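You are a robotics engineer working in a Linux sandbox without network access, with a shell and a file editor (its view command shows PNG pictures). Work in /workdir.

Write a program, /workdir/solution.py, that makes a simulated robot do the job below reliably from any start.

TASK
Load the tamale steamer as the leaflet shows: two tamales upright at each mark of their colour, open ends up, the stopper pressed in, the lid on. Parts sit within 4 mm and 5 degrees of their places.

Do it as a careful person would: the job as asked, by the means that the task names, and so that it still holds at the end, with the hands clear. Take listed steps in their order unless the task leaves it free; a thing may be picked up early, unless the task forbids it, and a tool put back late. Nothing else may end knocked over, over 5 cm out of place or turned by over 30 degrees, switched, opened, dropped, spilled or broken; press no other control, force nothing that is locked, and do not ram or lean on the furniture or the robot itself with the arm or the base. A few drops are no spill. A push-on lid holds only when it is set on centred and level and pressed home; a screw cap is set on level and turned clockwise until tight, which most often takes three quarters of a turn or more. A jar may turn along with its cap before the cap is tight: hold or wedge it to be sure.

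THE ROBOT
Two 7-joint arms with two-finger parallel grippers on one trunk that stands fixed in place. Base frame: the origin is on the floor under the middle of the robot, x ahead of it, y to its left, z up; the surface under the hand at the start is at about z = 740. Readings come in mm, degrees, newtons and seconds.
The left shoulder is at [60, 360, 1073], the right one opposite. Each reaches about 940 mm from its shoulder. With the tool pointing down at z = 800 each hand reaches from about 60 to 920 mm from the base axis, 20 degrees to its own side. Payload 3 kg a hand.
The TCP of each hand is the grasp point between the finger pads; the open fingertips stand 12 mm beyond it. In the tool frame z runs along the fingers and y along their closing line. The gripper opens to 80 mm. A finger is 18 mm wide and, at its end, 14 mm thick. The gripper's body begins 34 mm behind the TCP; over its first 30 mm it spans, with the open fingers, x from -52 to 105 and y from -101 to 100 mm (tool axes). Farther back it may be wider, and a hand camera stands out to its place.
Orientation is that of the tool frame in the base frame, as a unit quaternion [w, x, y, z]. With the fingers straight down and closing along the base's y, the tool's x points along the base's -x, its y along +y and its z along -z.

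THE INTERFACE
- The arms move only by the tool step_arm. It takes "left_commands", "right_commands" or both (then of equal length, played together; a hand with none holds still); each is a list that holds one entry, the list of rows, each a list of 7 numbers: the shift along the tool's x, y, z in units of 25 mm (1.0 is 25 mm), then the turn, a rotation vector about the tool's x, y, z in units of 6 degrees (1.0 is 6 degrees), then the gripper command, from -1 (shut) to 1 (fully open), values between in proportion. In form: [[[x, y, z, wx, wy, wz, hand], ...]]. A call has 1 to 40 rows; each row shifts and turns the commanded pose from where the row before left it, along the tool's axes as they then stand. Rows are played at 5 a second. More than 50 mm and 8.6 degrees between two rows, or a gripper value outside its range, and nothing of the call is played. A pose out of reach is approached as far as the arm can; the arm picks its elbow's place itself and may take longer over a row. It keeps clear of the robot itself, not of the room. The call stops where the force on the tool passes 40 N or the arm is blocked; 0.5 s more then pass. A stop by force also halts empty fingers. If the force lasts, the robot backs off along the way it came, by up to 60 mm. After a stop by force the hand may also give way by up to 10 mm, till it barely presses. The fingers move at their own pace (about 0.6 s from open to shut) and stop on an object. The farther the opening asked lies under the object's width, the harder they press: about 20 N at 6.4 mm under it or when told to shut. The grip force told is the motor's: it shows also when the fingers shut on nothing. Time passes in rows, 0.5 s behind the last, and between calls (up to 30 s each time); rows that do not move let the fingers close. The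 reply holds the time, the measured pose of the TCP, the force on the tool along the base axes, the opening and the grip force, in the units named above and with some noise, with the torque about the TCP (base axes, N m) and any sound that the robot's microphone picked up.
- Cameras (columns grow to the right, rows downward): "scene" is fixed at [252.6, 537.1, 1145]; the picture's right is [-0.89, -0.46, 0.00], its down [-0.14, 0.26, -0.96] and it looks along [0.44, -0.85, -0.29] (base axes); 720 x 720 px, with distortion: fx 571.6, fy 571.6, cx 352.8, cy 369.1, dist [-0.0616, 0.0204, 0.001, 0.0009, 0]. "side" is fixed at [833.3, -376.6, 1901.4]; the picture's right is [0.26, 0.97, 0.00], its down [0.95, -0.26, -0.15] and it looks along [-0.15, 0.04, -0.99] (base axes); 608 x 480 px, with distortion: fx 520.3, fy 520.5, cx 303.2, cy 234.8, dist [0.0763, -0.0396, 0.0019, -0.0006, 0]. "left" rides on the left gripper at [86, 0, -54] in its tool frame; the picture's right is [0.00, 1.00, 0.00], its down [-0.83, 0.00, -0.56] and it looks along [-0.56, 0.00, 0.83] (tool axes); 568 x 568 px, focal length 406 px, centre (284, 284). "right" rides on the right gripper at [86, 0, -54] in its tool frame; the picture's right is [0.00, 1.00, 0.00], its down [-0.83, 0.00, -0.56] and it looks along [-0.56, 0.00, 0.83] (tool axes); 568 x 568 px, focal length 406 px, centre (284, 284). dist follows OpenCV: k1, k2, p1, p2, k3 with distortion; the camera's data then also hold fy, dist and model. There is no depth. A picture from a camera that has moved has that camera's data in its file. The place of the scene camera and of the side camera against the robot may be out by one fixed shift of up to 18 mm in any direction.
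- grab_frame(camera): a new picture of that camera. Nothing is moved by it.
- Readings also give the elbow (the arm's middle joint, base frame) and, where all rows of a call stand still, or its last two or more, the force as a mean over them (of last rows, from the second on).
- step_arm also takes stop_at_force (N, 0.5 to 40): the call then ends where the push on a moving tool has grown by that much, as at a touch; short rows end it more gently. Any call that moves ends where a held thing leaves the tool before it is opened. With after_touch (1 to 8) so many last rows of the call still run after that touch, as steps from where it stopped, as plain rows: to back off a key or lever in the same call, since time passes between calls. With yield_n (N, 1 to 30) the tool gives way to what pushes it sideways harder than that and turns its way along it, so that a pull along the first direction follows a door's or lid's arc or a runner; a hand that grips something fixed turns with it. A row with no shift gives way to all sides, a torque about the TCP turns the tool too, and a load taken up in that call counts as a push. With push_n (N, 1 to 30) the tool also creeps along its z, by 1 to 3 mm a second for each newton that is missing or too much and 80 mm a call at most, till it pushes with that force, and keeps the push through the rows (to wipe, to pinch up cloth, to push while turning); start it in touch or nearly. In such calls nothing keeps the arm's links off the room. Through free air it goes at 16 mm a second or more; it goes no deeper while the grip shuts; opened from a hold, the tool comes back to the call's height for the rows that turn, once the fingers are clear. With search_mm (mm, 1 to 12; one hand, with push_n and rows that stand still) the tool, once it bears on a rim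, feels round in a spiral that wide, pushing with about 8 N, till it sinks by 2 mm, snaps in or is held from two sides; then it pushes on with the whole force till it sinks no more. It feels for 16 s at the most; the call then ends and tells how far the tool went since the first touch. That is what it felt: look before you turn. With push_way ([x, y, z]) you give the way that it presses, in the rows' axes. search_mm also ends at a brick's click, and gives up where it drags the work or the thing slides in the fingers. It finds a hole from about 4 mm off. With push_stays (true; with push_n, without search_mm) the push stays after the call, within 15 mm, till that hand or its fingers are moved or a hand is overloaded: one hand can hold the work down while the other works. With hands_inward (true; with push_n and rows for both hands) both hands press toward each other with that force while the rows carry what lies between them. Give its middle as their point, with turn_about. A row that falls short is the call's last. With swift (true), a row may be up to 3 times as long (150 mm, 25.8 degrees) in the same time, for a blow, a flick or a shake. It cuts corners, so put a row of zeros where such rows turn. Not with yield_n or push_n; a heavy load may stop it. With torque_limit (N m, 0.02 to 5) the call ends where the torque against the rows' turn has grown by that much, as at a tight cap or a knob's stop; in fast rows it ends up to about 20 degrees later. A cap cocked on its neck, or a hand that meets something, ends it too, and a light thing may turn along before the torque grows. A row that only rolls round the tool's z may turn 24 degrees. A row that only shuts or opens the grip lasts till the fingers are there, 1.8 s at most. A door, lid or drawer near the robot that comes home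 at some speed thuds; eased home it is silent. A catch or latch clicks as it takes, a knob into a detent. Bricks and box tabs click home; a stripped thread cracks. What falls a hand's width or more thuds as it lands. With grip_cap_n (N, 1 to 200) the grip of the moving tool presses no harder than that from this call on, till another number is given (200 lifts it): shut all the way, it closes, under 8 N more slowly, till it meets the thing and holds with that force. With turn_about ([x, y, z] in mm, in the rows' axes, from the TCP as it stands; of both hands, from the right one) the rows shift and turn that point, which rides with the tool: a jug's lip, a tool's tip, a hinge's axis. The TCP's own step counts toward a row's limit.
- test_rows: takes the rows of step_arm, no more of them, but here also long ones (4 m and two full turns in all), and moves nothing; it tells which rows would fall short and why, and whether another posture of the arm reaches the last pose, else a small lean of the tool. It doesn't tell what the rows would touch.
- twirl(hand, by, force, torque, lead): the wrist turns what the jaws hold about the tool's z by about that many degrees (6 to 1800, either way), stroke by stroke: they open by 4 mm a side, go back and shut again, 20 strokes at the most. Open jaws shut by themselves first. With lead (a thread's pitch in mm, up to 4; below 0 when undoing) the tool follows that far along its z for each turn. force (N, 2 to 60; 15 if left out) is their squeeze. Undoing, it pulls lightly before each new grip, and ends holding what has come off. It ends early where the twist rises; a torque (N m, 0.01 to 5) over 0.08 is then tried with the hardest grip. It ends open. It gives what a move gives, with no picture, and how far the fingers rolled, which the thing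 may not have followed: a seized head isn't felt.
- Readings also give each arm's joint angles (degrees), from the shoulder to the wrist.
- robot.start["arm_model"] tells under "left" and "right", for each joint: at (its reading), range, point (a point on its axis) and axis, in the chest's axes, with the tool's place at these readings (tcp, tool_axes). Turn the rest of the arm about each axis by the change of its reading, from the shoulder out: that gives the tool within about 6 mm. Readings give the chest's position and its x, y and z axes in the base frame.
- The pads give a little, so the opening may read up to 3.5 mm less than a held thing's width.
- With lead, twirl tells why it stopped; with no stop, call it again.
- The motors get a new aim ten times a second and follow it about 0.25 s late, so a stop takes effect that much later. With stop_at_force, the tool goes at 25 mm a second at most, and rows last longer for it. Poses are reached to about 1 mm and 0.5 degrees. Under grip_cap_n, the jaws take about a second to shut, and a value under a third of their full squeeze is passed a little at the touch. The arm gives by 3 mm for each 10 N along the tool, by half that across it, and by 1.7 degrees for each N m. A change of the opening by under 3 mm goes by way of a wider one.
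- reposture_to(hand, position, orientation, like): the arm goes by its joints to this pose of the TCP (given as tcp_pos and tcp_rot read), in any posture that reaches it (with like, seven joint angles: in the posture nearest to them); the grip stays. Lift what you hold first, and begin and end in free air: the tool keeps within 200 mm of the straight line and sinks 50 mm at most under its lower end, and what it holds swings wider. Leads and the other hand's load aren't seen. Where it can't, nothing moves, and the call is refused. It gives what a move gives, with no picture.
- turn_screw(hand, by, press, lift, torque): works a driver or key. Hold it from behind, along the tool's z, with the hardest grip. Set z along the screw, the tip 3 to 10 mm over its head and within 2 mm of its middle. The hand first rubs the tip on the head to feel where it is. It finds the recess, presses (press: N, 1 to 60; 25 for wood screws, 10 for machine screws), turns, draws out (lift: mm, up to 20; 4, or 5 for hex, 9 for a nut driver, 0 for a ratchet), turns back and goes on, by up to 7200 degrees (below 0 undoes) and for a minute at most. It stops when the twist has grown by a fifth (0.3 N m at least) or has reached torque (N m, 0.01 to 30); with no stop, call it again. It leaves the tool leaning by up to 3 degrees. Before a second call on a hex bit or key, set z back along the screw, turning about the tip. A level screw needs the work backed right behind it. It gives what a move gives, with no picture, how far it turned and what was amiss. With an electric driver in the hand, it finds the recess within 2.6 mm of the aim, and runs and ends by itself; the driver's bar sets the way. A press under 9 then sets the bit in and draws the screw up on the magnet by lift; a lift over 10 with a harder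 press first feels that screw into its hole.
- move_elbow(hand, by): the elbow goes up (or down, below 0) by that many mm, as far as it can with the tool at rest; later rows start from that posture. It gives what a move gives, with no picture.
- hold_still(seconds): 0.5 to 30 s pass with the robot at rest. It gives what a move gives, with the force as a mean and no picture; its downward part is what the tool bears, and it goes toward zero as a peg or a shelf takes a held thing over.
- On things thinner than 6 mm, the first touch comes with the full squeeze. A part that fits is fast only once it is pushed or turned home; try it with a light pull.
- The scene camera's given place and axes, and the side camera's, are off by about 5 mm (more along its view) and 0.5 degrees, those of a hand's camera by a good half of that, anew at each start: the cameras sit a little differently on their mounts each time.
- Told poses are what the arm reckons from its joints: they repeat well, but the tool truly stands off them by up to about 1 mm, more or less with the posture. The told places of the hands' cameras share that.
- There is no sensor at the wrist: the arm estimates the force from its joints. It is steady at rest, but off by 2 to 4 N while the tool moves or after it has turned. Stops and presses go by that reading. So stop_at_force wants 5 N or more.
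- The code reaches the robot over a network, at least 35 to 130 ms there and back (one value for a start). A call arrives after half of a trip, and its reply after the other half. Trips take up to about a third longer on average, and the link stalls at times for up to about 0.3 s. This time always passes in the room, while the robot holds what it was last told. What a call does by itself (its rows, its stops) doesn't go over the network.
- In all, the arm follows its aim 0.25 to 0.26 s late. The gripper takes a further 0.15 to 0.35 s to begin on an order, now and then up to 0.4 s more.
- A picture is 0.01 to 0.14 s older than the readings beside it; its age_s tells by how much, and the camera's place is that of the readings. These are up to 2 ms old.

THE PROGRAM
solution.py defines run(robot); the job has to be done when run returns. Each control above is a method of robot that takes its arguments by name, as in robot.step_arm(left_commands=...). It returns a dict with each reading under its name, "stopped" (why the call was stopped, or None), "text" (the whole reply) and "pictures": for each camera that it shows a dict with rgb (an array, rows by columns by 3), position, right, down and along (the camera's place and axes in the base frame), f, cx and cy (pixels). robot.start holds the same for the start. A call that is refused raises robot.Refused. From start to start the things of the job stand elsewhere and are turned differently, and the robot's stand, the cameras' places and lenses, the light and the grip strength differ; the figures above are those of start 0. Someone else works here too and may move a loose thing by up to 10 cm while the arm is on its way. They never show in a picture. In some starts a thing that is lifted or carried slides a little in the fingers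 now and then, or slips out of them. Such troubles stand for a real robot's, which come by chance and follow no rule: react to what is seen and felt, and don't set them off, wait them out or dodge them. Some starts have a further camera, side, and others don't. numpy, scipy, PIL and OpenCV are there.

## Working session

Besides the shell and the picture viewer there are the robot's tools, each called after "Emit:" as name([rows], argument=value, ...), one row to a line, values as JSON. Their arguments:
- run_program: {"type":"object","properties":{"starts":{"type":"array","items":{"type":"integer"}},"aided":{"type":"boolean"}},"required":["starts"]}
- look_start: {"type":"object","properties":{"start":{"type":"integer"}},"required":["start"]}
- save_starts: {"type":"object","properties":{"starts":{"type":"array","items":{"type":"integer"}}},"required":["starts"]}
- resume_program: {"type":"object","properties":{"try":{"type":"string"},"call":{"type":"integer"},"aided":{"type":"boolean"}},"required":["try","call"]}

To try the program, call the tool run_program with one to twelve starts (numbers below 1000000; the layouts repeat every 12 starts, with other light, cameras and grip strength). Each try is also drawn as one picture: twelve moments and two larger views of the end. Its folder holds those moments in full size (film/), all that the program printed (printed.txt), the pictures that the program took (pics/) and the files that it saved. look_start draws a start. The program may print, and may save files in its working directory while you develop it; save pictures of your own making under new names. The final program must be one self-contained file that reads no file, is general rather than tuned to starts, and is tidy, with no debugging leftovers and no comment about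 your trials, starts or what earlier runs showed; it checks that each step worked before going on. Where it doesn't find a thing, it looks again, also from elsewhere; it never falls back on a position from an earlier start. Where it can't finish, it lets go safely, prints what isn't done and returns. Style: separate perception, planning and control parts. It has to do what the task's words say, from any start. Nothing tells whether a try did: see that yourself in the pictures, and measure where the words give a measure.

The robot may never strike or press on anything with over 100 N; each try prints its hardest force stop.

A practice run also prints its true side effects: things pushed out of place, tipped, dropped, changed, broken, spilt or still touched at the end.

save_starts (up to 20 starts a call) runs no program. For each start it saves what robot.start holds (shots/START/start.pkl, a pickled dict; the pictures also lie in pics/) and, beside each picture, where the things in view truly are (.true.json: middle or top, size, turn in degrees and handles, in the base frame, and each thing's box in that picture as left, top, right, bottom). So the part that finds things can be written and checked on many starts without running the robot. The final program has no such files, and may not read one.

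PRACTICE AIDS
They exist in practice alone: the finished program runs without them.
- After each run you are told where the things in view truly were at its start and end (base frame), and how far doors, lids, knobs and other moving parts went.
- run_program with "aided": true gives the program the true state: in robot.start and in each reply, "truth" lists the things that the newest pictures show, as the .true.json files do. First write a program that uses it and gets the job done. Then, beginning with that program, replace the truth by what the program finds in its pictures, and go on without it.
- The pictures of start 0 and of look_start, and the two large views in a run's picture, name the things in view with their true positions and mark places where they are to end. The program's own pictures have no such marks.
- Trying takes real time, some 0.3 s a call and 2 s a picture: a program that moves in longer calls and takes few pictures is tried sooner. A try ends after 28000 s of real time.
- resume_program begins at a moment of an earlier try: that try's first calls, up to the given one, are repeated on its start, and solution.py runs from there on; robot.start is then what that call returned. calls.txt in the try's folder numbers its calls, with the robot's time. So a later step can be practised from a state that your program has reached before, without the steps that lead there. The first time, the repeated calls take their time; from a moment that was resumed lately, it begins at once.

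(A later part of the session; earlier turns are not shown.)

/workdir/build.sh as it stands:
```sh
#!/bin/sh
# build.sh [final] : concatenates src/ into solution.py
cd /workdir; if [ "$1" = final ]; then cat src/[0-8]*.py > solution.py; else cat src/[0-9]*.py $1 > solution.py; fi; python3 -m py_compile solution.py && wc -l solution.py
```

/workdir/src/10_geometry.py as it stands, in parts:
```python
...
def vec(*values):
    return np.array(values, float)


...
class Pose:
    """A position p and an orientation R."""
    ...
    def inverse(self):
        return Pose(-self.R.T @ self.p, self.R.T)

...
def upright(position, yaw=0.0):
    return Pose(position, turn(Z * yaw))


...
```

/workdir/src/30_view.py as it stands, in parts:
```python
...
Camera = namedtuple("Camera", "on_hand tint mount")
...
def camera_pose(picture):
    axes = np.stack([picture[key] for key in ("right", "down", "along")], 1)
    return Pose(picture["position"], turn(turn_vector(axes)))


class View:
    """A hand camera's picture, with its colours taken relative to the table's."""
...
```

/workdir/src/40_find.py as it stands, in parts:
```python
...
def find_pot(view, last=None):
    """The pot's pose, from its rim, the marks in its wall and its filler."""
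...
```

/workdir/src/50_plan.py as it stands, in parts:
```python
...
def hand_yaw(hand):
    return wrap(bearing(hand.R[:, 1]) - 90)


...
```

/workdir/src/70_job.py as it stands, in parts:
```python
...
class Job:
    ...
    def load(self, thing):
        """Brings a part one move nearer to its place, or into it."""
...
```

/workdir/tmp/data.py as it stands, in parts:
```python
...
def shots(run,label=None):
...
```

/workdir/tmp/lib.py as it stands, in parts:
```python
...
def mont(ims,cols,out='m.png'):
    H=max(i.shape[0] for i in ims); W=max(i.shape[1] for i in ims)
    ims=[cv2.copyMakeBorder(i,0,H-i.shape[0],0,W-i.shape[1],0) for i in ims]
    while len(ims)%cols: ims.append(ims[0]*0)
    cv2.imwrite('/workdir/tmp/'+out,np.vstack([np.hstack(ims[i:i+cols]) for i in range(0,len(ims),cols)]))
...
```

Emit:
run_program(starts=[300,301,302,303,304,305,306,307,308,309,310,311])

```text
start 300: the program ran to its end; ended at 1300 s after 671 calls; force stops 0; side effects: none; picture: runs/044_start300/film.png
truly, at the start (base frame, mm): steaming rack middle [652.0, -23.0, 769.0], turned -86.0 degrees; wide divider middle [744.0, 98.0, 788.0], turned 2.0 degrees; narrow divider middle [742.0, 146.0, 788.0], turned 2.0 degrees; banana leaf tamale middle [611.0, -501.0, 760.0], turned -107.0 degrees; banana leaf tamale middle [711.0, -613.0, 760.0], turned -111.0 degrees; corn husk tamale middle [589.0, -568.0, 760.0], turned -108.0 degrees; corn husk tamale middle [543.0, -700.0, 760.0], turned -110.0 degrees; banana leaf tamale middle [566.0, -632.0, 760.0], turned -107.0 degrees; banana leaf tamale middle [666.0, -743.0, 760.0], turned -111.0 degrees; corn husk tamale middle [734.0, -545.0, 760.0], turned -108.0 degrees; corn husk tamale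 middle [688.0, -677.0, 760.0], turned -110.0 degrees; steamer lid middle [897.0, -59.0, 766.0], turned -92.0 degrees; filler stopper middle [481.0, -144.0, 754.0], turned 4.0 degrees; divider holder middle [743.0, 122.0, 751.0], turned 2.0 degrees; cone strainer middle [160.0, -695.0, 765.0], turned -180.0 degrees; steamer pot middle [747.0, -290.0, 820.0], turned -90.0 degrees
truly, at the end (base frame, mm): steaming rack middle [765.0, -290.0, 773.0], turned -77.0 degrees; wide divider middle [765.0, -289.0, 816.0], turned -90.0 degrees; narrow divider middle [764.0, -289.0, 816.0], turned -180.0 degrees; banana leaf tamale middle [707.0, -264.0, 828.0], turned 135.0 degrees; banana leaf tamale middle [824.0, -313.0, 828.0], turned 135.0 degrees; corn husk tamale middle [790.0, -232.0, 828.0], turned 44.0 degrees; corn husk tamale middle [741.0, -347.0, 828.0], turned 44.0 degrees; banana leaf tamale middle [742.0, -232.0, 828.0], turned 135.0 degrees; banana leaf tamale middle [790.0, -347.0, 828.0], turned 135.0 degrees; corn husk tamale middle [823.0, -265.0, 828.0], turned 45.0 degrees; corn husk tamale middle [707.0, -314.0, 828.0], turned 44.0 degrees; steamer lid middle [765.0, -289.0, 918.0], turned -105.0 degrees; filler stopper middle [639.0, -289.0, 792.0], turned -77.0 degrees; crank nut middle [545.0, 330.0, 748.0], turned -90.0 degrees; corn hopper middle [650.0, 320.0, 767.0], turned -90.0 degrees
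Loading the corn husk tamale: the fingers closed to 0 mm, not on the corn husk tamale.
The steamer is loaded.

start 301: the program ran to its end; ended at 1202 s after 644 calls; force stops 0; side effects: none; picture: runs/044_start301/film.png
truly, at the start (base frame, mm): steaming rack middle [504.0, -83.0, 769.0], turned 167.0 degrees; wide divider middle [804.0, 154.0, 788.0], turned 12.0 degrees; narrow divider middle [794.0, 201.0, 788.0], turned 12.0 degrees; banana leaf tamale middle [616.0, -446.0, 760.0], turned -104.0 degrees; banana leaf tamale middle [721.0, -552.0, 760.0], turned -108.0 degrees; corn husk tamale middle [597.0, -513.0, 760.0], turned -105.0 degrees; corn husk tamale middle [559.0, -648.0, 760.0], turned -107.0 degrees; banana leaf tamale middle [578.0, -579.0, 760.0], turned -104.0 degrees; banana leaf tamale middle [684.0, -684.0, 760.0], turned -108.0 degrees; corn husk tamale middle [741.0, -483.0, 760.0], turned -105.0 degrees; corn husk tamale middle [703.0, -617.0, 760.0], turned -107.0 degrees; steamer lid middle [872.0, -7.0, 766.0], turned -93.0 degrees; filler stopper middle [476.0, -312.0, 754.0], turned 87.0 degrees; steamer pot middle [747.0, -240.0, 820.0], turned -90.0 degrees; tamale tray middle [649.0, -565.0, 746.0], turned -106.0 degrees; divider holder middle [799.0, 177.0, 751.0], turned 12.0 degrees
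truly, at the end (base frame, mm): steaming rack middle [764.0, -239.0, 773.0], turned 177.0 degrees; wide divider middle [765.0, -239.0, 816.0], turned -90.0 degrees; narrow divider middle [765.0, -239.0, 816.0], turned 180.0 degrees; banana leaf tamale middle [708.0, -215.0, 828.0], turned 135.0 degrees; banana leaf tamale middle [823.0, -263.0, 828.0], turned 136.0 degrees; corn husk tamale middle [789.0, -182.0, 828.0], turned 45.0 degrees; corn husk tamale middle [741.0, -297.0, 828.0], turned 45.0 degrees; banana leaf tamale middle [740.0, -180.0, 828.0], turned 135.0 degrees; banana leaf tamale middle [789.0, -297.0, 828.0], turned 135.0 degrees; corn husk tamale middle [824.0, -214.0, 828.0], turned 45.0 degrees; corn husk tamale middle [707.0, -265.0, 828.0], turned 45.0 degrees; steamer lid middle [766.0, -239.0, 918.0], turned -116.0 degrees; filler stopper middle [639.0, -239.0, 792.0], turned 27.0 degrees; crank nut middle [545.0, 380.0, 748.0], turned -90.0 degrees; mill crank middle [547.0, 493.0, 777.0], turned -87.0 degrees; corn hopper middle [650.0, 370.0, 767.0], turned -90.0 degrees
The steamer is loaded.

start 302: the program ran to its end; ended at 1251 s after 652 calls; force stops 0; side effects: none; picture: runs/044_start302/film.png
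truly, at the start (base frame, mm): steaming rack middle [459.0, -214.0, 769.0], turned 179.0 degrees; wide divider middle [617.0, 116.0, 788.0], turned -36.0 degrees; narrow divider middle [645.0, 155.0, 788.0], turned -36.0 degrees; banana leaf tamale middle [539.0, -436.0, 760.0], turned -92.0 degrees; banana leaf tamale middle [663.0, -518.0, 760.0], turned -96.0 degrees; corn husk tamale middle [534.0, -506.0, 760.0], turned -93.0 degrees; corn husk tamale middle [524.0, -645.0, 760.0], turned -95.0 degrees; banana leaf tamale middle [529.0, -574.0, 760.0], turned -92.0 degrees; banana leaf tamale middle [653.0, -656.0, 760.0], turned -96.0 degrees; corn husk tamale middle [669.0, -446.0, 760.0], turned -93.0 degrees; corn husk tamale middle [659.0, -586.0, 760.0], turned -95.0 degrees; steamer lid middle [852.0, -1.0, 766.0], turned -89.0 degrees; filler stopper middle [551.0, -51.0, 754.0], turned 46.0 degrees; cone strainer middle [160.0, -645.0, 765.0], turned -180.0 degrees; steamer pot middle [747.0, -240.0, 820.0], turned -90.0 degrees; divider holder middle [631.0, 136.0, 751.0], turned -36.0 degrees
truly, at the end (base frame, mm): steaming rack middle [766.0, -240.0, 773.0], turned -171.0 degrees; wide divider middle [766.0, -239.0, 816.0], turned -90.0 degrees; narrow divider middle [766.0, -239.0, 816.0], turned -180.0 degrees; banana leaf tamale middle [707.0, -215.0, 828.0], turned 136.0 degrees; banana leaf tamale middle [742.0, -181.0, 828.0], turned 136.0 degrees; corn husk tamale middle [824.0, -215.0, 828.0], turned 46.0 degrees; corn husk tamale middle [708.0, -263.0, 828.0], turned 45.0 degrees; banana leaf tamale middle [824.0, -263.0, 828.0], turned 136.0 degrees; banana leaf tamale middle [791.0, -297.0, 828.0], turned 135.0 degrees; corn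 husk tamale middle [790.0, -181.0, 828.0], turned 46.0 degrees; corn husk tamale middle [741.0, -297.0, 828.0], turned 46.0 degrees; steamer lid middle [766.0, -240.0, 918.0], turned -114.0 degrees; filler stopper middle [640.0, -240.0, 792.0], turned 27.0 degrees; corn hopper middle [650.0, 370.0, 767.0], turned -90.0 degrees; tamale tray middle [595.0, -546.0, 746.0], turned -94.0 degrees
Loading the banana leaf tamale: it slipped out of the right hand.
Loading the corn husk tamale: it slipped out of the right hand.
Loading the corn husk tamale: the fingers closed to 0 mm, not on the corn husk tamale.
The steamer is loaded.

start 303: the program ran to its end; ended at 1248 s after 642 calls; force stops 0; side effects: none; picture: runs/044_start303/film.png
truly, at the start (base frame, mm): steaming rack middle [656.0, 22.0, 769.0], turned -88.0 degrees; wide divider middle [696.0, 153.0, 788.0], turned -3.0 degrees; narrow divider middle [699.0, 201.0, 788.0], turned -3.0 degrees; banana leaf tamale middle [609.0, -452.0, 760.0], turned -100.0 degrees; banana leaf tamale middle [721.0, -551.0, 760.0], turned -104.0 degrees; corn husk tamale middle [595.0, -521.0, 760.0], turned -101.0 degrees; corn husk tamale middle [566.0, -657.0, 760.0], turned -103.0 degrees; banana leaf tamale middle [581.0, -587.0, 760.0], turned -100.0 degrees; banana leaf tamale middle [693.0, -686.0, 760.0], turned -104.0 degrees; corn husk tamale middle [736.0, -480.0, 760.0], turned -101.0 degrees; corn husk tamale middle [707.0, -617.0, 760.0], turned -103.0 degrees; steamer lid middle [872.0, -5.0, 766.0], turned -95.0 degrees; filler stopper middle [515.0, -203.0, 754.0], turned -104.0 degrees; divider holder middle [697.0, 177.0, 751.0], turned -3.0 degrees; steamer pot middle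 [747.0, -240.0, 820.0], turned -90.0 degrees
truly, at the end (base frame, mm): steaming rack middle [766.0, -240.0, 773.0], turned -78.0 degrees; wide divider middle [766.0, -240.0, 816.0], turned -90.0 degrees; narrow divider middle [766.0, -240.0, 816.0], turned 180.0 degrees; banana leaf tamale middle [709.0, -215.0, 828.0], turned 135.0 degrees; banana leaf tamale middle [824.0, -264.0, 828.0], turned 136.0 degrees; corn husk tamale middle [791.0, -182.0, 828.0], turned 46.0 degrees; corn husk tamale middle [707.0, -264.0, 828.0], turned 45.0 degrees; banana leaf tamale middle [741.0, -181.0, 828.0], turned 135.0 degrees; banana leaf tamale middle [789.0, -298.0, 828.0], turned 136.0 degrees; corn husk tamale middle [824.0, -215.0, 828.0], turned 46.0 degrees; corn husk tamale middle [741.0, -298.0, 828.0], turned 45.0 degrees; steamer lid middle [766.0, -240.0, 918.0], turned -99.0 degrees; filler stopper middle [640.0, -240.0, 792.0], turned 176.0 degrees; crank nut middle [545.0, 380.0, 748.0], turned -90.0 degrees; mill crank middle [547.0, 493.0, 777.0], turned -87.0 degrees; corn hopper middle [650.0, 370.0, 767.0], turned -90.0 degrees
The steamer is loaded.

start 304: the program ran to its end; ended at 1160 s after 623 calls; force stops 0; side effects: none; picture: runs/044_start304/film.png
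truly, at the start (base frame, mm): steaming rack middle [655.0, -5.0, 769.0], turned -90.0 degrees; wide divider middle [708.0, 138.0, 788.0], turned 16.0 degrees; narrow divider middle [695.0, 185.0, 788.0], turned 16.0 degrees; banana leaf tamale middle [595.0, -448.0, 760.0], turned -103.0 degrees; banana leaf tamale middle [702.0, -552.0, 760.0], turned -107.0 degrees; corn husk tamale middle [577.0, -516.0, 760.0], turned -104.0 degrees; corn husk tamale middle [542.0, -651.0, 760.0], turned -106.0 degrees; banana leaf tamale middle [560.0, -582.0, 760.0], turned -103.0 degrees; banana leaf tamale middle [667.0, -685.0, 760.0], turned -107.0 degrees; corn husk tamale middle [721.0, -482.0, 760.0], turned -104.0 degrees; corn husk tamale middle [685.0, -618.0, 760.0], turned -106.0 degrees; steamer lid middle [891.0, -18.0, 766.0], turned -89.0 degrees; filler stopper middle [584.0, -160.0, 754.0], turned 157.0 degrees; tamale tray middle [630.0, -566.0, 746.0], turned -105.0 degrees
truly, at the end (base frame, mm): steaming rack middle [765.0, -240.0, 773.0], turned -80.0 degrees; wide divider middle [766.0, -239.0, 816.0], turned -90.0 degrees; narrow divider middle [766.0, -239.0, 816.0], turned -180.0 degrees; banana leaf tamale middle [708.0, -215.0, 828.0], turned 136.0 degrees; banana leaf tamale middle [826.0, -265.0, 828.0], turned 135.0 degrees; corn husk tamale middle [791.0, -181.0, 828.0], turned 44.0 degrees; corn husk tamale middle [708.0, -265.0, 828.0], turned 44.0 degrees; banana leaf tamale middle [742.0, -182.0, 828.0], turned 135.0 degrees; banana leaf tamale middle [791.0, -298.0, 828.0], turned 135.0 degrees; corn husk tamale middle [824.0, -215.0, 828.0], turned 44.0 degrees; corn husk tamale middle [742.0, -298.0, 828.0], turned 45.0 degrees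; steamer lid middle [766.0, -240.0, 918.0], turned -107.0 degrees; filler stopper middle [640.0, -240.0, 792.0], turned 158.0 degrees; crank nut middle [545.0, 380.0, 748.0], turned -90.0 degrees; mill crank middle [547.0, 493.0, 777.0], turned -87.0 degrees; corn hopper middle [650.0, 370.0, 767.0], turned -90.0 degrees
The steamer is loaded.

start 305: the program ran to its end; ended at 1358 s after 689 calls; force stops 0; side effects: none; picture: runs/044_start305/film.png
truly, at the start (base frame, mm): steaming rack middle [538.0, 71.0, 769.0], turned 43.0 degrees; wide divider middle [785.0, 145.0, 788.0], turned -1.0 degrees; narrow divider middle [786.0, 193.0, 788.0], turned -1.0 degrees; banana leaf tamale middle [611.0, -485.0, 760.0], turned -85.0 degrees; banana leaf tamale middle [745.0, -552.0, 760.0], turned -89.0 degrees; corn husk tamale middle [615.0, -555.0, 760.0], turned -86.0 degrees; corn husk tamale middle [621.0, -694.0, 760.0], turned -88.0 degrees; banana leaf tamale middle [618.0, -623.0, 760.0], turned -85.0 degrees; banana leaf tamale middle [751.0, -689.0, 760.0], turned -89.0 degrees; corn husk tamale middle [741.0, -480.0, 760.0], turned -86.0 degrees; corn husk tamale middle [748.0, -620.0, 760.0], turned -88.0 degrees; steamer lid middle [881.0, -14.0, 766.0], turned -92.0 degrees; filler stopper middle [545.0, -223.0, 754.0], turned 56.0 degrees; cone strainer middle [160.0, -645.0, 765.0], turned -180.0 degrees
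truly, at the end (base frame, mm): steaming rack middle [771.0, -227.0, 773.0], turned 45.0 degrees; wide divider middle [773.0, -227.0, 816.0], turned -99.0 degrees; narrow divider middle [773.0, -227.0, 816.0], turned 172.0 degrees; banana leaf tamale middle [718.0, -195.0, 828.0], turned 127.0 degrees; banana leaf tamale middle [757.0, -166.0, 828.0], turned 126.0 degrees; corn husk tamale middle [833.0, -212.0, 828.0], turned 36.0 degrees; corn husk tamale middle [713.0, -242.0, 828.0], turned 37.0 degrees; banana leaf tamale middle [826.0, -261.0, 828.0], turned 127.0 degrees; banana leaf tamale middle [788.0, -289.0, 828.0], turned 126.0 degrees; corn husk tamale middle [807.0, -174.0, 828.0], turned 36.0 degrees; corn husk tamale middle [741.0, -281.0, 828.0], turned 36.0 degrees; steamer lid middle [774.0, -227.0, 918.0], turned -105.0 degrees; filler stopper middle [648.0, -208.0, 792.0], turned -33.0 degrees; crank nut middle [545.0, 380.0, 748.0], turned -90.0 degrees; mill crank middle [547.0, 493.0, 777.0], turned -87.0 degrees; corn hopper middle [650.0, 370.0, 767.0], turned -90.0 degrees
Loading the banana leaf tamale: it slipped out of the right hand.
Loading the banana leaf tamale: it slipped out of the right hand.
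Loading the corn husk tamale: it slipped out of the right hand.
Loading the corn husk tamale: the pot isn't where it was.
The steamer is loaded.

start 306: the program ran to its end; ended at 1158 s after 632 calls; force stops 0; side effects: none; picture: runs/044_start306/film.png
truly, at the start (base frame, mm): steaming rack middle [441.0, -23.0, 769.0], turned 9.0 degrees; wide divider middle [777.0, 141.0, 788.0], turned -5.0 degrees; narrow divider middle [781.0, 189.0, 788.0], turned -5.0 degrees; banana leaf tamale middle [621.0, -455.0, 760.0], turned -115.0 degrees; banana leaf tamale middle [704.0, -578.0, 760.0], turned -119.0 degrees; corn husk tamale middle [590.0, -517.0, 760.0], turned -116.0 degrees; corn husk tamale middle [526.0, -642.0, 760.0], turned -118.0 degrees; banana leaf tamale middle [559.0, -578.0, 760.0], turned -115.0 degrees; banana leaf tamale middle [642.0, -701.0, 760.0], turned -119.0 degrees; corn husk tamale middle [737.0, -514.0, 760.0], turned -116.0 degrees; corn husk tamale middle [674.0, -639.0, 760.0], turned -118.0 degrees; steamer lid middle [833.0, 1.0, 766.0], turned -88.0 degrees; filler stopper middle [549.0, -209.0, 754.0], turned 165.0 degrees; cone strainer middle [160.0, -645.0, 765.0], turned -180.0 degrees
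truly, at the end (base frame, mm): steaming rack middle [764.0, -239.0, 773.0], turned 18.0 degrees; wide divider middle [765.0, -239.0, 816.0], turned -90.0 degrees; narrow divider middle [765.0, -240.0, 816.0], turned 180.0 degrees; banana leaf tamale middle [707.0, -215.0, 828.0], turned 134.0 degrees; banana leaf tamale middle [824.0, -264.0, 828.0], turned 135.0 degrees; corn husk tamale middle [791.0, -182.0, 828.0], turned 44.0 degrees; corn husk tamale middle [741.0, -298.0, 828.0], turned 44.0 degrees; banana leaf tamale middle [742.0, -183.0, 828.0], turned 134.0 degrees; banana leaf tamale middle [790.0, -298.0, 828.0], turned 135.0 degrees; corn husk tamale middle [824.0, -215.0, 828.0], turned 45.0 degrees; corn husk tamale middle [707.0, -264.0, 828.0], turned 44.0 degrees; steamer lid middle [766.0, -240.0, 918.0], turned -113.0 degrees; filler stopper middle [640.0, -239.0, 792.0], turned 85.0 degrees; crank nut middle [545.0, 380.0, 748.0], turned -90.0 degrees; mill crank middle [547.0, 493.0, 777.0], turned -87.0 degrees; corn hopper middle [650.0, 370.0, 767.0], turned -90.0 degrees
The steamer is loaded.

start 307: the program ran to its end; ended at 1377 s after 715 calls; force stops 0; side effects: none; picture: runs/044_start307/film.png
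truly, at the start (base frame, mm): steaming rack middle [655.0, -5.0, 769.0], turned -90.0 degrees; wide divider middle [660.0, 131.0, 788.0], turned 12.0 degrees; narrow divider middle [650.0, 177.0, 788.0], turned 12.0 degrees; banana leaf tamale middle [574.0, -448.0, 760.0], turned -82.0 degrees; banana leaf tamale middle [710.0, -508.0, 760.0], turned -86.0 degrees; corn husk tamale middle [581.0, -518.0, 760.0], turned -83.0 degrees; corn husk tamale middle [594.0, -657.0, 760.0], turned -85.0 degrees; banana leaf tamale middle [587.0, -585.0, 760.0], turned -82.0 degrees; banana leaf tamale middle [724.0, -645.0, 760.0], turned -86.0 degrees; corn husk tamale middle [703.0, -436.0, 760.0], turned -83.0 degrees; corn husk tamale middle [717.0, -576.0, 760.0], turned -85.0 degrees; steamer lid middle [878.0, 7.0, 766.0], turned -88.0 degrees; filler stopper middle [525.0, -74.0, 754.0], turned -61.0 degrees; divider holder middle [655.0, 154.0, 751.0], turned 12.0 degrees; steamer pot middle [747.0, -240.0, 820.0], turned -90.0 degrees; tamale tray middle [648.0, -547.0, 746.0], turned -84.0 degrees
truly, at the end (base frame, mm): steaming rack middle [763.0, -240.0, 773.0], turned -80.0 degrees; wide divider middle [765.0, -241.0, 816.0], turned -90.0 degrees; narrow divider middle [765.0, -241.0, 816.0], turned 180.0 degrees; banana leaf tamale middle [707.0, -216.0, 828.0], turned 135.0 degrees; banana leaf tamale middle [740.0, -182.0, 828.0], turned 135.0 degrees; corn husk tamale middle [823.0, -216.0, 828.0], turned 44.0 degrees; corn husk tamale middle [706.0, -265.0, 828.0], turned 45.0 degrees; banana leaf tamale middle [824.0, -265.0, 828.0], turned 135.0 degrees; banana leaf tamale middle [789.0, -298.0, 828.0], turned 135.0 degrees; corn husk tamale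 middle [790.0, -182.0, 828.0], turned 45.0 degrees; corn husk tamale middle [740.0, -298.0, 828.0], turned 45.0 degrees; steamer lid middle [765.0, -241.0, 918.0], turned -117.0 degrees; filler stopper middle [639.0, -240.0, 792.0], turned -161.0 degrees; corn hopper middle [650.0, 370.0, 767.0], turned -90.0 degrees; tamale tray middle [648.0, -547.0, 746.0], turned -84.0 degrees
Loading the banana leaf tamale: it slipped out of the right hand.
Loading the corn husk tamale: it slipped out of the right hand.
Loading the corn husk tamale: it slipped out of the right hand.
Loading the corn husk tamale: it slipped out of the right hand.
The steamer is loaded.

start 308: the program ran to its end; ended at 1411 s after 723 calls; force stops 0; side effects: none; picture: runs/044_start308/film.png
truly, at the start (base frame, mm): steaming rack middle [655.0, -5.0, 769.0], turned -90.0 degrees; wide divider middle [678.0, 140.0, 788.0], turned 14.0 degrees; narrow divider middle [666.0, 186.0, 788.0], turned 14.0 degrees; banana leaf tamale middle [568.0, -472.0, 760.0], turned -76.0 degrees; banana leaf tamale middle [710.0, -517.0, 760.0], turned -80.0 degrees; corn husk tamale middle [582.0, -541.0, 760.0], turned -77.0 degrees; corn husk tamale middle [610.0, -678.0, 760.0], turned -79.0 degrees; banana leaf tamale middle [596.0, -607.0, 760.0], turned -76.0 degrees; banana leaf tamale middle [738.0, -652.0, 760.0], turned -80.0 degrees; corn husk tamale middle [696.0, -447.0, 760.0], turned -77.0 degrees; corn husk tamale middle [724.0, -584.0, 760.0], turned -79.0 degrees; steamer lid middle [870.0, -16.0, 766.0], turned -89.0 degrees; filler stopper middle [516.0, -189.0, 754.0], turned 64.0 degrees; divider holder middle [672.0, 163.0, 751.0], turned 14.0 degrees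; tamale tray middle [652.0, -562.0, 746.0], turned -78.0 degrees; cone strainer middle [160.0, -645.0, 765.0], turned -180.0 degrees
truly, at the end (base frame, mm): steaming rack middle [764.0, -239.0, 773.0], turned -78.0 degrees; wide divider middle [765.0, -240.0, 816.0], turned -90.0 degrees; narrow divider middle [765.0, -240.0, 816.0], turned 180.0 degrees; banana leaf tamale middle [708.0, -216.0, 828.0], turned 135.0 degrees; banana leaf tamale middle [741.0, -183.0, 828.0], turned 134.0 degrees; corn husk tamale middle [824.0, -216.0, 828.0], turned 44.0 degrees; corn husk tamale middle [706.0, -265.0, 828.0], turned 46.0 degrees; banana leaf tamale middle [823.0, -265.0, 828.0], turned -44.0 degrees; banana leaf tamale middle [789.0, -298.0, 828.0], turned 135.0 degrees; corn husk tamale middle [790.0, -183.0, 828.0], turned 44.0 degrees; corn husk tamale middle [740.0, -298.0, 828.0], turned 45.0 degrees; steamer lid middle [765.0, -239.0, 918.0], turned -97.0 degrees; filler stopper middle [638.0, -240.0, 792.0], turned -135.0 degrees; crank nut middle [545.0, 380.0, 748.0], turned -90.0 degrees; corn hopper middle [650.0, 370.0, 767.0], turned -90.0 degrees
Loading the stopper: the fingers closed to 0 mm, not on the stopper.
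Loading the banana leaf tamale: it doesn't sit in its place.
The steamer is loaded.

start 309: the program ran to its end; ended at 1291 s after 656 calls; force stops 0; side effects: none; picture: runs/044_start309/film.png
truly, at the start (base frame, mm): steaming rack middle [396.0, -89.0, 769.0], turned -1.0 degrees; wide divider middle [818.0, 134.0, 788.0], turned 9.0 degrees; narrow divider middle [811.0, 181.0, 788.0], turned 9.0 degrees; banana leaf tamale middle [613.0, -451.0, 760.0], turned -102.0 degrees; banana leaf tamale middle [721.0, -552.0, 760.0], turned -106.0 degrees; corn husk tamale middle [596.0, -518.0, 760.0], turned -103.0 degrees; corn husk tamale middle [562.0, -654.0, 760.0], turned -105.0 degrees; banana leaf tamale middle [580.0, -584.0, 760.0], turned -102.0 degrees; banana leaf tamale middle [688.0, -686.0, 760.0], turned -106.0 degrees; corn husk tamale middle [739.0, -483.0, 760.0], turned -103.0 degrees; corn husk tamale middle [705.0, -618.0, 760.0], turned -105.0 degrees; steamer lid middle [875.0, -20.0, 766.0], turned -90.0 degrees; filler stopper middle [589.0, -360.0, 754.0], turned 59.0 degrees; steamer pot middle [747.0, -240.0, 820.0], turned -90.0 degrees
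truly, at the end (base frame, mm): steaming rack middle [766.0, -240.0, 773.0], turned 9.0 degrees; wide divider middle [766.0, -240.0, 816.0], turned -90.0 degrees; narrow divider middle [766.0, -240.0, 816.0], turned -180.0 degrees; banana leaf tamale middle [708.0, -215.0, 828.0], turned 135.0 degrees; banana leaf tamale middle [824.0, -265.0, 828.0], turned 135.0 degrees; corn husk tamale middle [791.0, -182.0, 828.0], turned 46.0 degrees; corn husk tamale middle [708.0, -264.0, 828.0], turned 45.0 degrees; banana leaf tamale middle [743.0, -182.0, 828.0], turned 135.0 degrees; banana leaf tamale middle [791.0, -298.0, 828.0], turned 135.0 degrees; corn husk tamale middle [825.0, -215.0, 828.0], turned 45.0 degrees; corn husk tamale middle [742.0, -299.0, 828.0], turned 45.0 degrees; steamer lid middle [767.0, -240.0, 918.0], turned -95.0 degrees; filler stopper middle [641.0, -239.0, 792.0], turned 114.0 degrees; crank nut middle [545.0, 380.0, 748.0], turned -90.0 degrees; mill crank middle [547.0, 493.0, 777.0], turned -87.0 degrees; corn hopper middle [650.0, 370.0, 767.0], turned -90.0 degrees
Loading the corn husk tamale: the fingers closed to 0 mm, not on the corn husk tamale.
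The steamer is loaded.

start 310: the program ran to its end; ended at 1376 s after 728 calls; force stops 0; side effects: none; picture: runs/044_start310/film.png
truly, at the start (base frame, mm): steaming rack middle [434.0, -112.0, 769.0], turned -22.0 degrees; wide divider middle [789.0, 161.0, 788.0], turned 25.0 degrees; narrow divider middle [769.0, 205.0, 788.0], turned 25.0 degrees; banana leaf tamale middle [610.0, -431.0, 760.0], turned -87.0 degrees; banana leaf tamale middle [741.0, -502.0, 760.0], turned -91.0 degrees; corn husk tamale middle [611.0, -501.0, 760.0], turned -88.0 degrees; corn husk tamale middle [613.0, -641.0, 760.0], turned -90.0 degrees; banana leaf tamale middle [612.0, -569.0, 760.0], turned -87.0 degrees; banana leaf tamale middle [743.0, -640.0, 760.0], turned -91.0 degrees; corn husk tamale middle [740.0, -430.0, 760.0], turned -88.0 degrees; corn husk tamale middle [742.0, -570.0, 760.0], turned -90.0 degrees; steamer lid middle [861.0, -11.0, 766.0], turned -86.0 degrees; filler stopper middle [586.0, -175.0, 754.0], turned 82.0 degrees; steamer pot middle [747.0, -240.0, 820.0], turned -90.0 degrees; cone strainer middle [160.0, -645.0, 765.0], turned -180.0 degrees; divider holder middle [779.0, 183.0, 751.0], turned 25.0 degrees
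truly, at the end (base frame, mm): steaming rack middle [765.0, -239.0, 773.0], turned -12.0 degrees; wide divider middle [766.0, -239.0, 816.0], turned -90.0 degrees; narrow divider middle [766.0, -240.0, 816.0], turned 180.0 degrees; banana leaf tamale middle [708.0, -213.0, 828.0], turned 134.0 degrees; banana leaf tamale middle [742.0, -181.0, 828.0], turned 135.0 degrees; corn husk tamale middle [824.0, -214.0, 828.0], turned 46.0 degrees; corn husk tamale middle [707.0, -263.0, 828.0], turned 45.0 degrees; banana leaf tamale middle [825.0, -264.0, 828.0], turned 135.0 degrees; banana leaf tamale middle [790.0, -297.0, 828.0], turned 135.0 degrees; corn husk tamale middle [791.0, -181.0, 828.0], turned 45.0 degrees; corn husk tamale middle [741.0, -297.0, 828.0], turned 45.0 degrees; steamer lid middle [766.0, -238.0, 918.0], turned -94.0 degrees; filler stopper middle [640.0, -238.0, 792.0], turned 42.0 degrees; crank nut middle [545.0, 380.0, 748.0], turned -90.0 degrees; mill crank middle [547.0, 493.0, 777.0], turned -87.0 degrees; corn hopper middle [650.0, 370.0, 767.0], turned -90.0 degrees
Loading the wide divider: it slipped out of the left hand.
Loading the banana leaf tamale: it slipped out of the right hand.
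Loading the banana leaf tamale: it slipped out of the right hand.
Loading the corn husk tamale: it slipped out of the right hand.
Loading the corn husk tamale: it slipped out of the right hand.
The steamer is loaded.

start 311: the program ran to its end; ended at 1272 s after 663 calls; force stops 0; side effects: none; picture: runs/044_start311/film.png
truly, at the start (base frame, mm): steaming rack middle [655.0, -5.0, 769.0], turned -90.0 degrees; wide divider middle [742.0, 133.0, 788.0], turned 8.0 degrees; narrow divider middle [735.0, 180.0, 788.0], turned 8.0 degrees; banana leaf tamale middle [622.0, -456.0, 760.0], turned -94.0 degrees; banana leaf tamale middle [744.0, -541.0, 760.0], turned -98.0 degrees; corn husk tamale middle [615.0, -525.0, 760.0], turned -95.0 degrees; corn husk tamale middle [601.0, -664.0, 760.0], turned -97.0 degrees; banana leaf tamale middle [609.0, -593.0, 760.0], turned -94.0 degrees; banana leaf tamale middle [731.0, -678.0, 760.0], turned -98.0 degrees; corn husk tamale middle [752.0, -469.0, 760.0], turned -95.0 degrees; corn husk tamale middle [738.0, -609.0, 760.0], turned -97.0 degrees; steamer lid middle [875.0, -20.0, 766.0], turned -90.0 degrees; filler stopper middle [457.0, -172.0, 754.0], turned 35.0 degrees; divider holder middle [738.0, 157.0, 751.0], turned 8.0 degrees; steamer pot middle [747.0, -240.0, 820.0], turned -90.0 degrees
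truly, at the end (base frame, mm): steaming rack middle [766.0, -239.0, 773.0], turned -80.0 degrees; wide divider middle [765.0, -239.0, 816.0], turned -90.0 degrees; narrow divider middle [765.0, -240.0, 816.0], turned -180.0 degrees; banana leaf tamale middle [707.0, -214.0, 828.0], turned 136.0 degrees; banana leaf tamale middle [741.0, -183.0, 828.0], turned 135.0 degrees; corn husk tamale middle [791.0, -182.0, 828.0], turned 45.0 degrees; corn husk tamale middle [708.0, -264.0, 828.0], turned 44.0 degrees; banana leaf tamale middle [824.0, -264.0, 828.0], turned 135.0 degrees; banana leaf tamale middle [791.0, -298.0, 828.0], turned 135.0 degrees; corn husk tamale middle [823.0, -216.0, 828.0], turned 45.0 degrees; corn husk tamale middle [741.0, -296.0, 828.0], turned 45.0 degrees; steamer lid middle [765.0, -240.0, 918.0], turned -95.0 degrees; filler stopper middle [639.0, -240.0, 792.0], turned -44.0 degrees; crank nut middle [545.0, 380.0, 748.0], turned -90.0 degrees; mill crank middle [547.0, 493.0, 777.0], turned -87.0 degrees; corn hopper middle [650.0, 370.0, 767.0], turned -90.0 degrees
Loading the banana leaf tamale: it slipped out of the right hand.
Loading the banana leaf tamale: it slipped out of the right hand.
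The steamer is loaded.
```

```bash
cd /workdir/runs; for d in 044_*; do echo "== $d"; sort $d/printed.txt | uniq -c | cut -c1-150; done
```

```text
== 044_start300
      1 Loading the corn husk tamale: the fingers closed to 0 mm, not on the corn husk tamale.
      1 The steamer is loaded.
== 044_start301
      1 The steamer is loaded.
== 044_start302
      1 Loading the banana leaf tamale: it slipped out of the right hand.
      1 Loading the corn husk tamale: it slipped out of the right hand.
      1 Loading the corn husk tamale: the fingers closed to 0 mm, not on the corn husk tamale.
      1 The steamer is loaded.
== 044_start303
      1 The steamer is loaded.
== 044_start304
      1 The steamer is loaded.
== 044_start305
      2 Loading the banana leaf tamale: it slipped out of the right hand.
      1 Loading the corn husk tamale: it slipped out of the right hand.
      1 Loading the corn husk tamale: the pot isn't where it was.
      1 The steamer is loaded.
== 044_start306
      1 The steamer is loaded.
== 044_start307
      1 Loading the banana leaf tamale: it slipped out of the right hand.
      3 Loading the corn husk tamale: it slipped out of the right hand.
      1 The steamer is loaded.
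== 044_start308
      1 Loading the banana leaf tamale: it doesn't sit in its place.
      1 Loading the stopper: the fingers closed to 0 mm, not on the stopper.
      1 The steamer is loaded.
== 044_start309
      1 Loading the corn husk tamale: the fingers closed to 0 mm, not on the corn husk tamale.
      1 The steamer is loaded.
== 044_start310
      2 Loading the banana leaf tamale: it slipped out of the right hand.
      2 Loading the corn husk tamale: it slipped out of the right hand.
      1 Loading the wide divider: it slipped out of the left hand.
      1 The steamer is loaded.
== 044_start311
      2 Loading the banana leaf tamale: it slipped out of the right hand.
      1 The steamer is loaded.
```

```bash
cd /workdir; ./build.sh
```

```text
2194 solution.py
```

Emit:
run_program(starts=[305,308], aided=true)

```text
start 305: the program ran to its end; ended at 1420 s after 716 calls; force stops 0; side effects: none; picture: runs/045_start305/film.png
truly, at the start (base frame, mm): steaming rack middle [538.0, 71.0, 769.0], turned 43.0 degrees; wide divider middle [785.0, 145.0, 788.0], turned -1.0 degrees; narrow divider middle [786.0, 193.0, 788.0], turned -1.0 degrees; banana leaf tamale middle [611.0, -485.0, 760.0], turned -85.0 degrees; banana leaf tamale middle [745.0, -552.0, 760.0], turned -89.0 degrees; corn husk tamale middle [615.0, -555.0, 760.0], turned -86.0 degrees; corn husk tamale middle [621.0, -694.0, 760.0], turned -88.0 degrees; banana leaf tamale middle [618.0, -623.0, 760.0], turned -85.0 degrees; banana leaf tamale middle [751.0, -689.0, 760.0], turned -89.0 degrees; corn husk tamale middle [741.0, -480.0, 760.0], turned -86.0 degrees; corn husk tamale middle [748.0, -620.0, 760.0], turned -88.0 degrees; steamer lid middle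 [881.0, -14.0, 766.0], turned -92.0 degrees; filler stopper middle [545.0, -223.0, 754.0], turned 56.0 degrees; cone strainer middle [160.0, -645.0, 765.0], turned -180.0 degrees
truly, at the end (base frame, mm): steaming rack middle [766.0, -240.0, 773.0], turned 53.0 degrees; wide divider middle [765.0, -239.0, 816.0], turned -90.0 degrees; narrow divider middle [765.0, -239.0, 816.0], turned -180.0 degrees; banana leaf tamale middle [709.0, -214.0, 828.0], turned 135.0 degrees; banana leaf tamale middle [740.0, -182.0, 828.0], turned 135.0 degrees; corn husk tamale middle [823.0, -215.0, 828.0], turned 45.0 degrees; corn husk tamale middle [707.0, -264.0, 828.0], turned -134.0 degrees; banana leaf tamale middle [823.0, -264.0, 828.0], turned 135.0 degrees; banana leaf tamale middle [790.0, -297.0, 828.0], turned 135.0 degrees; corn husk tamale middle [790.0, -181.0, 828.0], turned 45.0 degrees; corn husk tamale middle [741.0, -297.0, 828.0], turned 45.0 degrees; steamer lid middle [765.0, -239.0, 918.0], turned -97.0 degrees; filler stopper middle [639.0, -239.0, 792.0], turned -24.0 degrees; crank nut middle [545.0, 380.0, 748.0], turned -90.0 degrees; mill crank middle [547.0, 493.0, 777.0], turned -87.0 degrees; corn hopper middle [650.0, 370.0, 767.0], turned -90.0 degrees

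start 308: the program ran to its end; ended at 1302 s after 677 calls; force stops 0; side effects: none; picture: runs/045_start308/film.png
truly, at the start (base frame, mm): steaming rack middle [655.0, -5.0, 769.0], turned -90.0 degrees; wide divider middle [678.0, 140.0, 788.0], turned 14.0 degrees; narrow divider middle [666.0, 186.0, 788.0], turned 14.0 degrees; banana leaf tamale middle [568.0, -472.0, 760.0], turned -76.0 degrees; banana leaf tamale middle [710.0, -517.0, 760.0], turned -80.0 degrees; corn husk tamale middle [582.0, -541.0, 760.0], turned -77.0 degrees; corn husk tamale middle [610.0, -678.0, 760.0], turned -79.0 degrees; banana leaf tamale middle [596.0, -607.0, 760.0], turned -76.0 degrees; banana leaf tamale middle [738.0, -652.0, 760.0], turned -80.0 degrees; corn husk tamale middle [696.0, -447.0, 760.0], turned -77.0 degrees; corn husk tamale middle [724.0, -584.0, 760.0], turned -79.0 degrees; steamer lid middle [870.0, -16.0, 766.0], turned -89.0 degrees; filler stopper middle [516.0, -189.0, 754.0], turned 64.0 degrees; divider holder middle [672.0, 163.0, 751.0], turned 14.0 degrees; tamale tray middle [652.0, -562.0, 746.0], turned -78.0 degrees; cone strainer middle [160.0, -645.0, 765.0], turned -180.0 degrees
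truly, at the end (base frame, mm): steaming rack middle [763.0, -240.0, 773.0], turned -61.0 degrees; wide divider middle [766.0, -240.0, 816.0], turned -90.0 degrees; narrow divider middle [766.0, -240.0, 816.0], turned 180.0 degrees; banana leaf tamale middle [709.0, -216.0, 828.0], turned 135.0 degrees; banana leaf tamale middle [743.0, -183.0, 828.0], turned 134.0 degrees; corn husk tamale middle [824.0, -216.0, 828.0], turned 44.0 degrees; corn husk tamale middle [709.0, -265.0, 828.0], turned 44.0 degrees; banana leaf tamale middle [825.0, -266.0, 828.0], turned 136.0 degrees; banana leaf tamale middle [790.0, -299.0, 828.0], turned 134.0 degrees; corn husk tamale middle [791.0, -183.0, 828.0], turned 44.0 degrees; corn husk tamale middle [742.0, -299.0, 828.0], turned 44.0 degrees; steamer lid middle [766.0, -240.0, 918.0], turned -93.0 degrees; filler stopper middle [640.0, -240.0, 792.0], turned -16.0 degrees; crank nut middle [545.0, 380.0, 748.0], turned -90.0 degrees; corn hopper middle [650.0, 370.0, 767.0], turned -90.0 degrees
```

```bash
cd /workdir/runs; cp ../tmp/good_044.py ../solution.py; grep -v '^$' 045_start305/printed.txt | grep -B2 -A10 "corn husk tamale: it slipped" | cut -c1-200;  grep -v '^$' 045_start308/printed.txt | grep -B4 -A8 "doesn't sit" | cut -c1-200
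```

```text
  [361 680] STEP corn husk tamale 10 
  [382 726] !! step_arm right [506.8, -50.2, 809.4] [0.4, -1.0, -2.3] [ 23.  45.  20.  94. -25.  84.  -6.] ['stopped in row 4 (right hand): the held thing left the tool; the commanded pose is now the 
Loading the corn husk tamale: it slipped out of the right hand.
  [389 742] locate corn h [506.4 -60.4 757. ] yaw -30 tilt 90.0 err [ 0.4 -0.4  1. ] (-30.0 90) score 0.95
  [407 782] locate corn h [499.3 -59.7 794. ] yaw 66 tilt 0.1 err [-0.7 -0.7  2. ] (65.0 0) score 0.94
  [413 792] !! step_arm right [623.4, -112.3, 1033.1] [-0.4, -0.4, -2.7] [ -5.  15.  31. 106.  -9.  61. -27.] ['heard: thud', 'stopped in row 10 (right hand): the held thing left the tool; the command
Loading the corn husk tamale: it slipped out of the right hand.
  [422 808] locate corn h [499.8 -59.3 793.7] yaw 66 tilt 0.0 err [-0.2 -0.3  1.7] (66.0 0) score 0.94
  [432 824] grip corn h [ 790.7 -181.2  968.2] yaw 45 tilt 0.3 err [-0.3 -0.2  1.2] (45.0 0) [-0.2  0.1 55.4] sup 0.93
  [445 846] judge corn h True [0.7 1.9 0. ] [ 0.   0.  -0.5] sup 0.94 pot [ 764.8 -239.1  741.1] 0.0  0.0 err [-0.6  0.6  1.1] (45.0 0)
  [445 846] STEP corn husk tamale 9 
  [506 961] judge corn h True [ 0.2 -1.7  0. ] [ 0.   0.  -0.1] sup 0.98 pot [ 764.8 -239.1  741.3] -0.1  0.0 err [0.1 0.2 1.3] (45.0 0)
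  [506 961] STEP corn husk tamale 8 
  [530 1013] !! step_arm right [502.8, -60.1, 833.2] [-0.1, 5.7, -2.8] [ -32.   50.   58.  119.  -13.   50. -109.] ['stopped in row 17 (right hand): the held thing left the tool; the commanded pose is
Loading the corn husk tamale: it slipped out of the right hand.
  [538 1034] locate corn h [486.7 -25.7 757.4] yaw 28 tilt 90.0 err [-0.3 -0.7  1.4] (28.0 90) score 0.93
  [553 1070] locate corn h [499.3 -60.5 793.7] yaw 65 tilt 0.2 err [ 0.3 -0.5  1.7] (65.0 0) score 0.95
  [560 1083] grip corn h [ 741.8 -296.4  973.3] yaw 45 tilt 0.6 err [-0.2 -0.4  2.3] (45.0 1) [ 0.7  0.2 49.6] sup 0.88
  [573 1104] judge corn h True [-0.5  1.1  0. ] [0.  0.  0.5] sup 0.81 pot [ 764.6 -239.2  741. ] -0.0  0.0 err [-0.7  0.6  1. ] (45.0 0)
  [573 1104] STEP corn husk tamale 11 
  [613 1190] !! step_arm right [702.9, -258.0, 1033.2] [1.7, -1.6, -1.1] [-12.  21.  24.  98.  -9.  63. -31.] ['heard: thud', 'stopped in row 14 (right hand): the held thing left the tool; the command
Loading the corn husk tamale: it slipped out of the right hand.
  [618 1200] judge corn h False [-5.1 -3.5  0. ] [ 0.   0.  -1.8] sup 0.33 pot [ 765.  -239.1  740.9] -0.0  0.3 ERR [-77.1  76.8 128.6] (45.0 0)
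  [624 1215] locate corn h [ 599.7 -158.3  793.6] yaw 56 tilt 0.0 err [-0.3 -0.3  1.6] (55.0 0) score 0.92
  [639 1251] locate corn h [501.2 -60.2 794.5] yaw -116 tilt 0.2 err [ 0.2 -0.2  2.5] (-116.0 0) score 0.90
  [648 1269] grip corn h [ 707.2 -263.7  961.8] yaw -135 tilt 0.3 err [ 0.2  0.3 -0.2] (-135.0 0) [ 0.2 -0.  62.3] sup 0.91
  [659 1288] judge corn h True [ 0.7 -1.7  0. ] [0.  0.  0.2] sup 0.97 pot [ 765.  -239.2  741. ] -0.0  0.0 err [-0.6  0.1  1. ] (-134.0 0)
  [659 1288] STEP lid 12 
  [663 1297] drag lid [881.  -14.5 766. ] yaw -3 tilt 0.0 err [-0.  -0.5 -0. ] (-92.0 0)
  [708 1406] !! step_arm right [765.6, -239.5, 937.5] [-1.1, 0.3, -0.4]  []
  [714 1414] judge lid True [-0.2 -0.1 -0.2] [ 0.   0.1 -0. ] sup 0.97 pot [ 765.  -239.2  741. ] -0.0  0.1 err [-0.1 -0.3 -0.2] (-97.0 0)
The steamer is loaded.
```

```bash
cd /workdir/tmp; cat > t29.py <<'EOF'
from t6 import *
c=shots('045_start305')[-1]['cams']['right']; cam=Camera(Pose(c[0],c[1]),c[2],c[3])
F=[f[:-4] for f in sorted(glob.glob('../runs/044_start305/pics/*right.png'),key=lambda f:int(os.path.basename(f).split('_')[0]))]
def VV(f):
    p=load(f); return View(p,cam,(camera_pose(p)*cam.on_hand.inverse()).p,80)
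if __name__=='__main__':
  last=upright(vec(765,-240,740.5))
  for i,f in enumerate(F):
    v=VV(f)
    if abs(hand_yaw(v.hand)-120)<1 and v.hand.tilt<155:
        p=find_pot(v,last); print(i,f[-9:],p and (p.p.round(1),round(p.yaw,1)))
EOF
python3 t29.py
```

```text
14 079_right (array([ 765.9, -239.9,  741.1]), 0.1)
17 122_right (array([ 765.7, -239.7,  741. ]), -0.1)
20 158_right (array([ 765.6, -239.7,  741. ]), 0.0)
28 216_right (array([ 765.7, -239.6,  741. ]), 0.0)
38 292_right (array([ 765.7, -239.8,  741. ]), 0.0)
48 358_right (array([ 765.6, -239.5,  740.9]), -0.0)
56 415_right (array([ 765.6, -239.5,  740.9]), 0.0)
64 470_right (array([ 765.5, -239.7,  740.5]), 0.0)
72 530_right (array([ 765.9, -239.5,  740.9]), 0.0)
80 586_right (array([ 765.7, -239.6,  741.1]), 0.0)
93 664_right (array([ 772.1, -227.3,  741.1]), -8.7)
95 691_right (array([ 772. , -227.3,  741. ]), -8.8)
```

```bash
cd /workdir/tmp; python3 - <<'EOF'
from t29 import *
ims=[]
for f in F[85:94]:
    im=cv2.resize(VV(f).rgb[...,::-1].astype(np.uint8),None,fx=.6,fy=.6,interpolation=cv2.INTER_AREA); cv2.putText(im,f[-9:],(4,14),0,.5,(0,255,255),1); ims.append(im); h=VV(f).hand; print(f[-9:],h.p.round(),round(hand_yaw(h)),round(180-h.tilt))
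mont(ims,3)
EOF
```

```text
610_right [523. -20. 901.] 62 0
626_right [489. -56. 937.] -15 0
628_right [495. -70. 936.] 65 0
641_right [488. -57. 933.] -16 0
643_right [493. -71. 935.] 64 0
649_right [ 708. -264. 1024.] 45 0
660_right [495. -69. 936.] 75 0
662_right [511. -66. 935.] 155 0
664_right [ 742. -198. 1006.] 120 30
```

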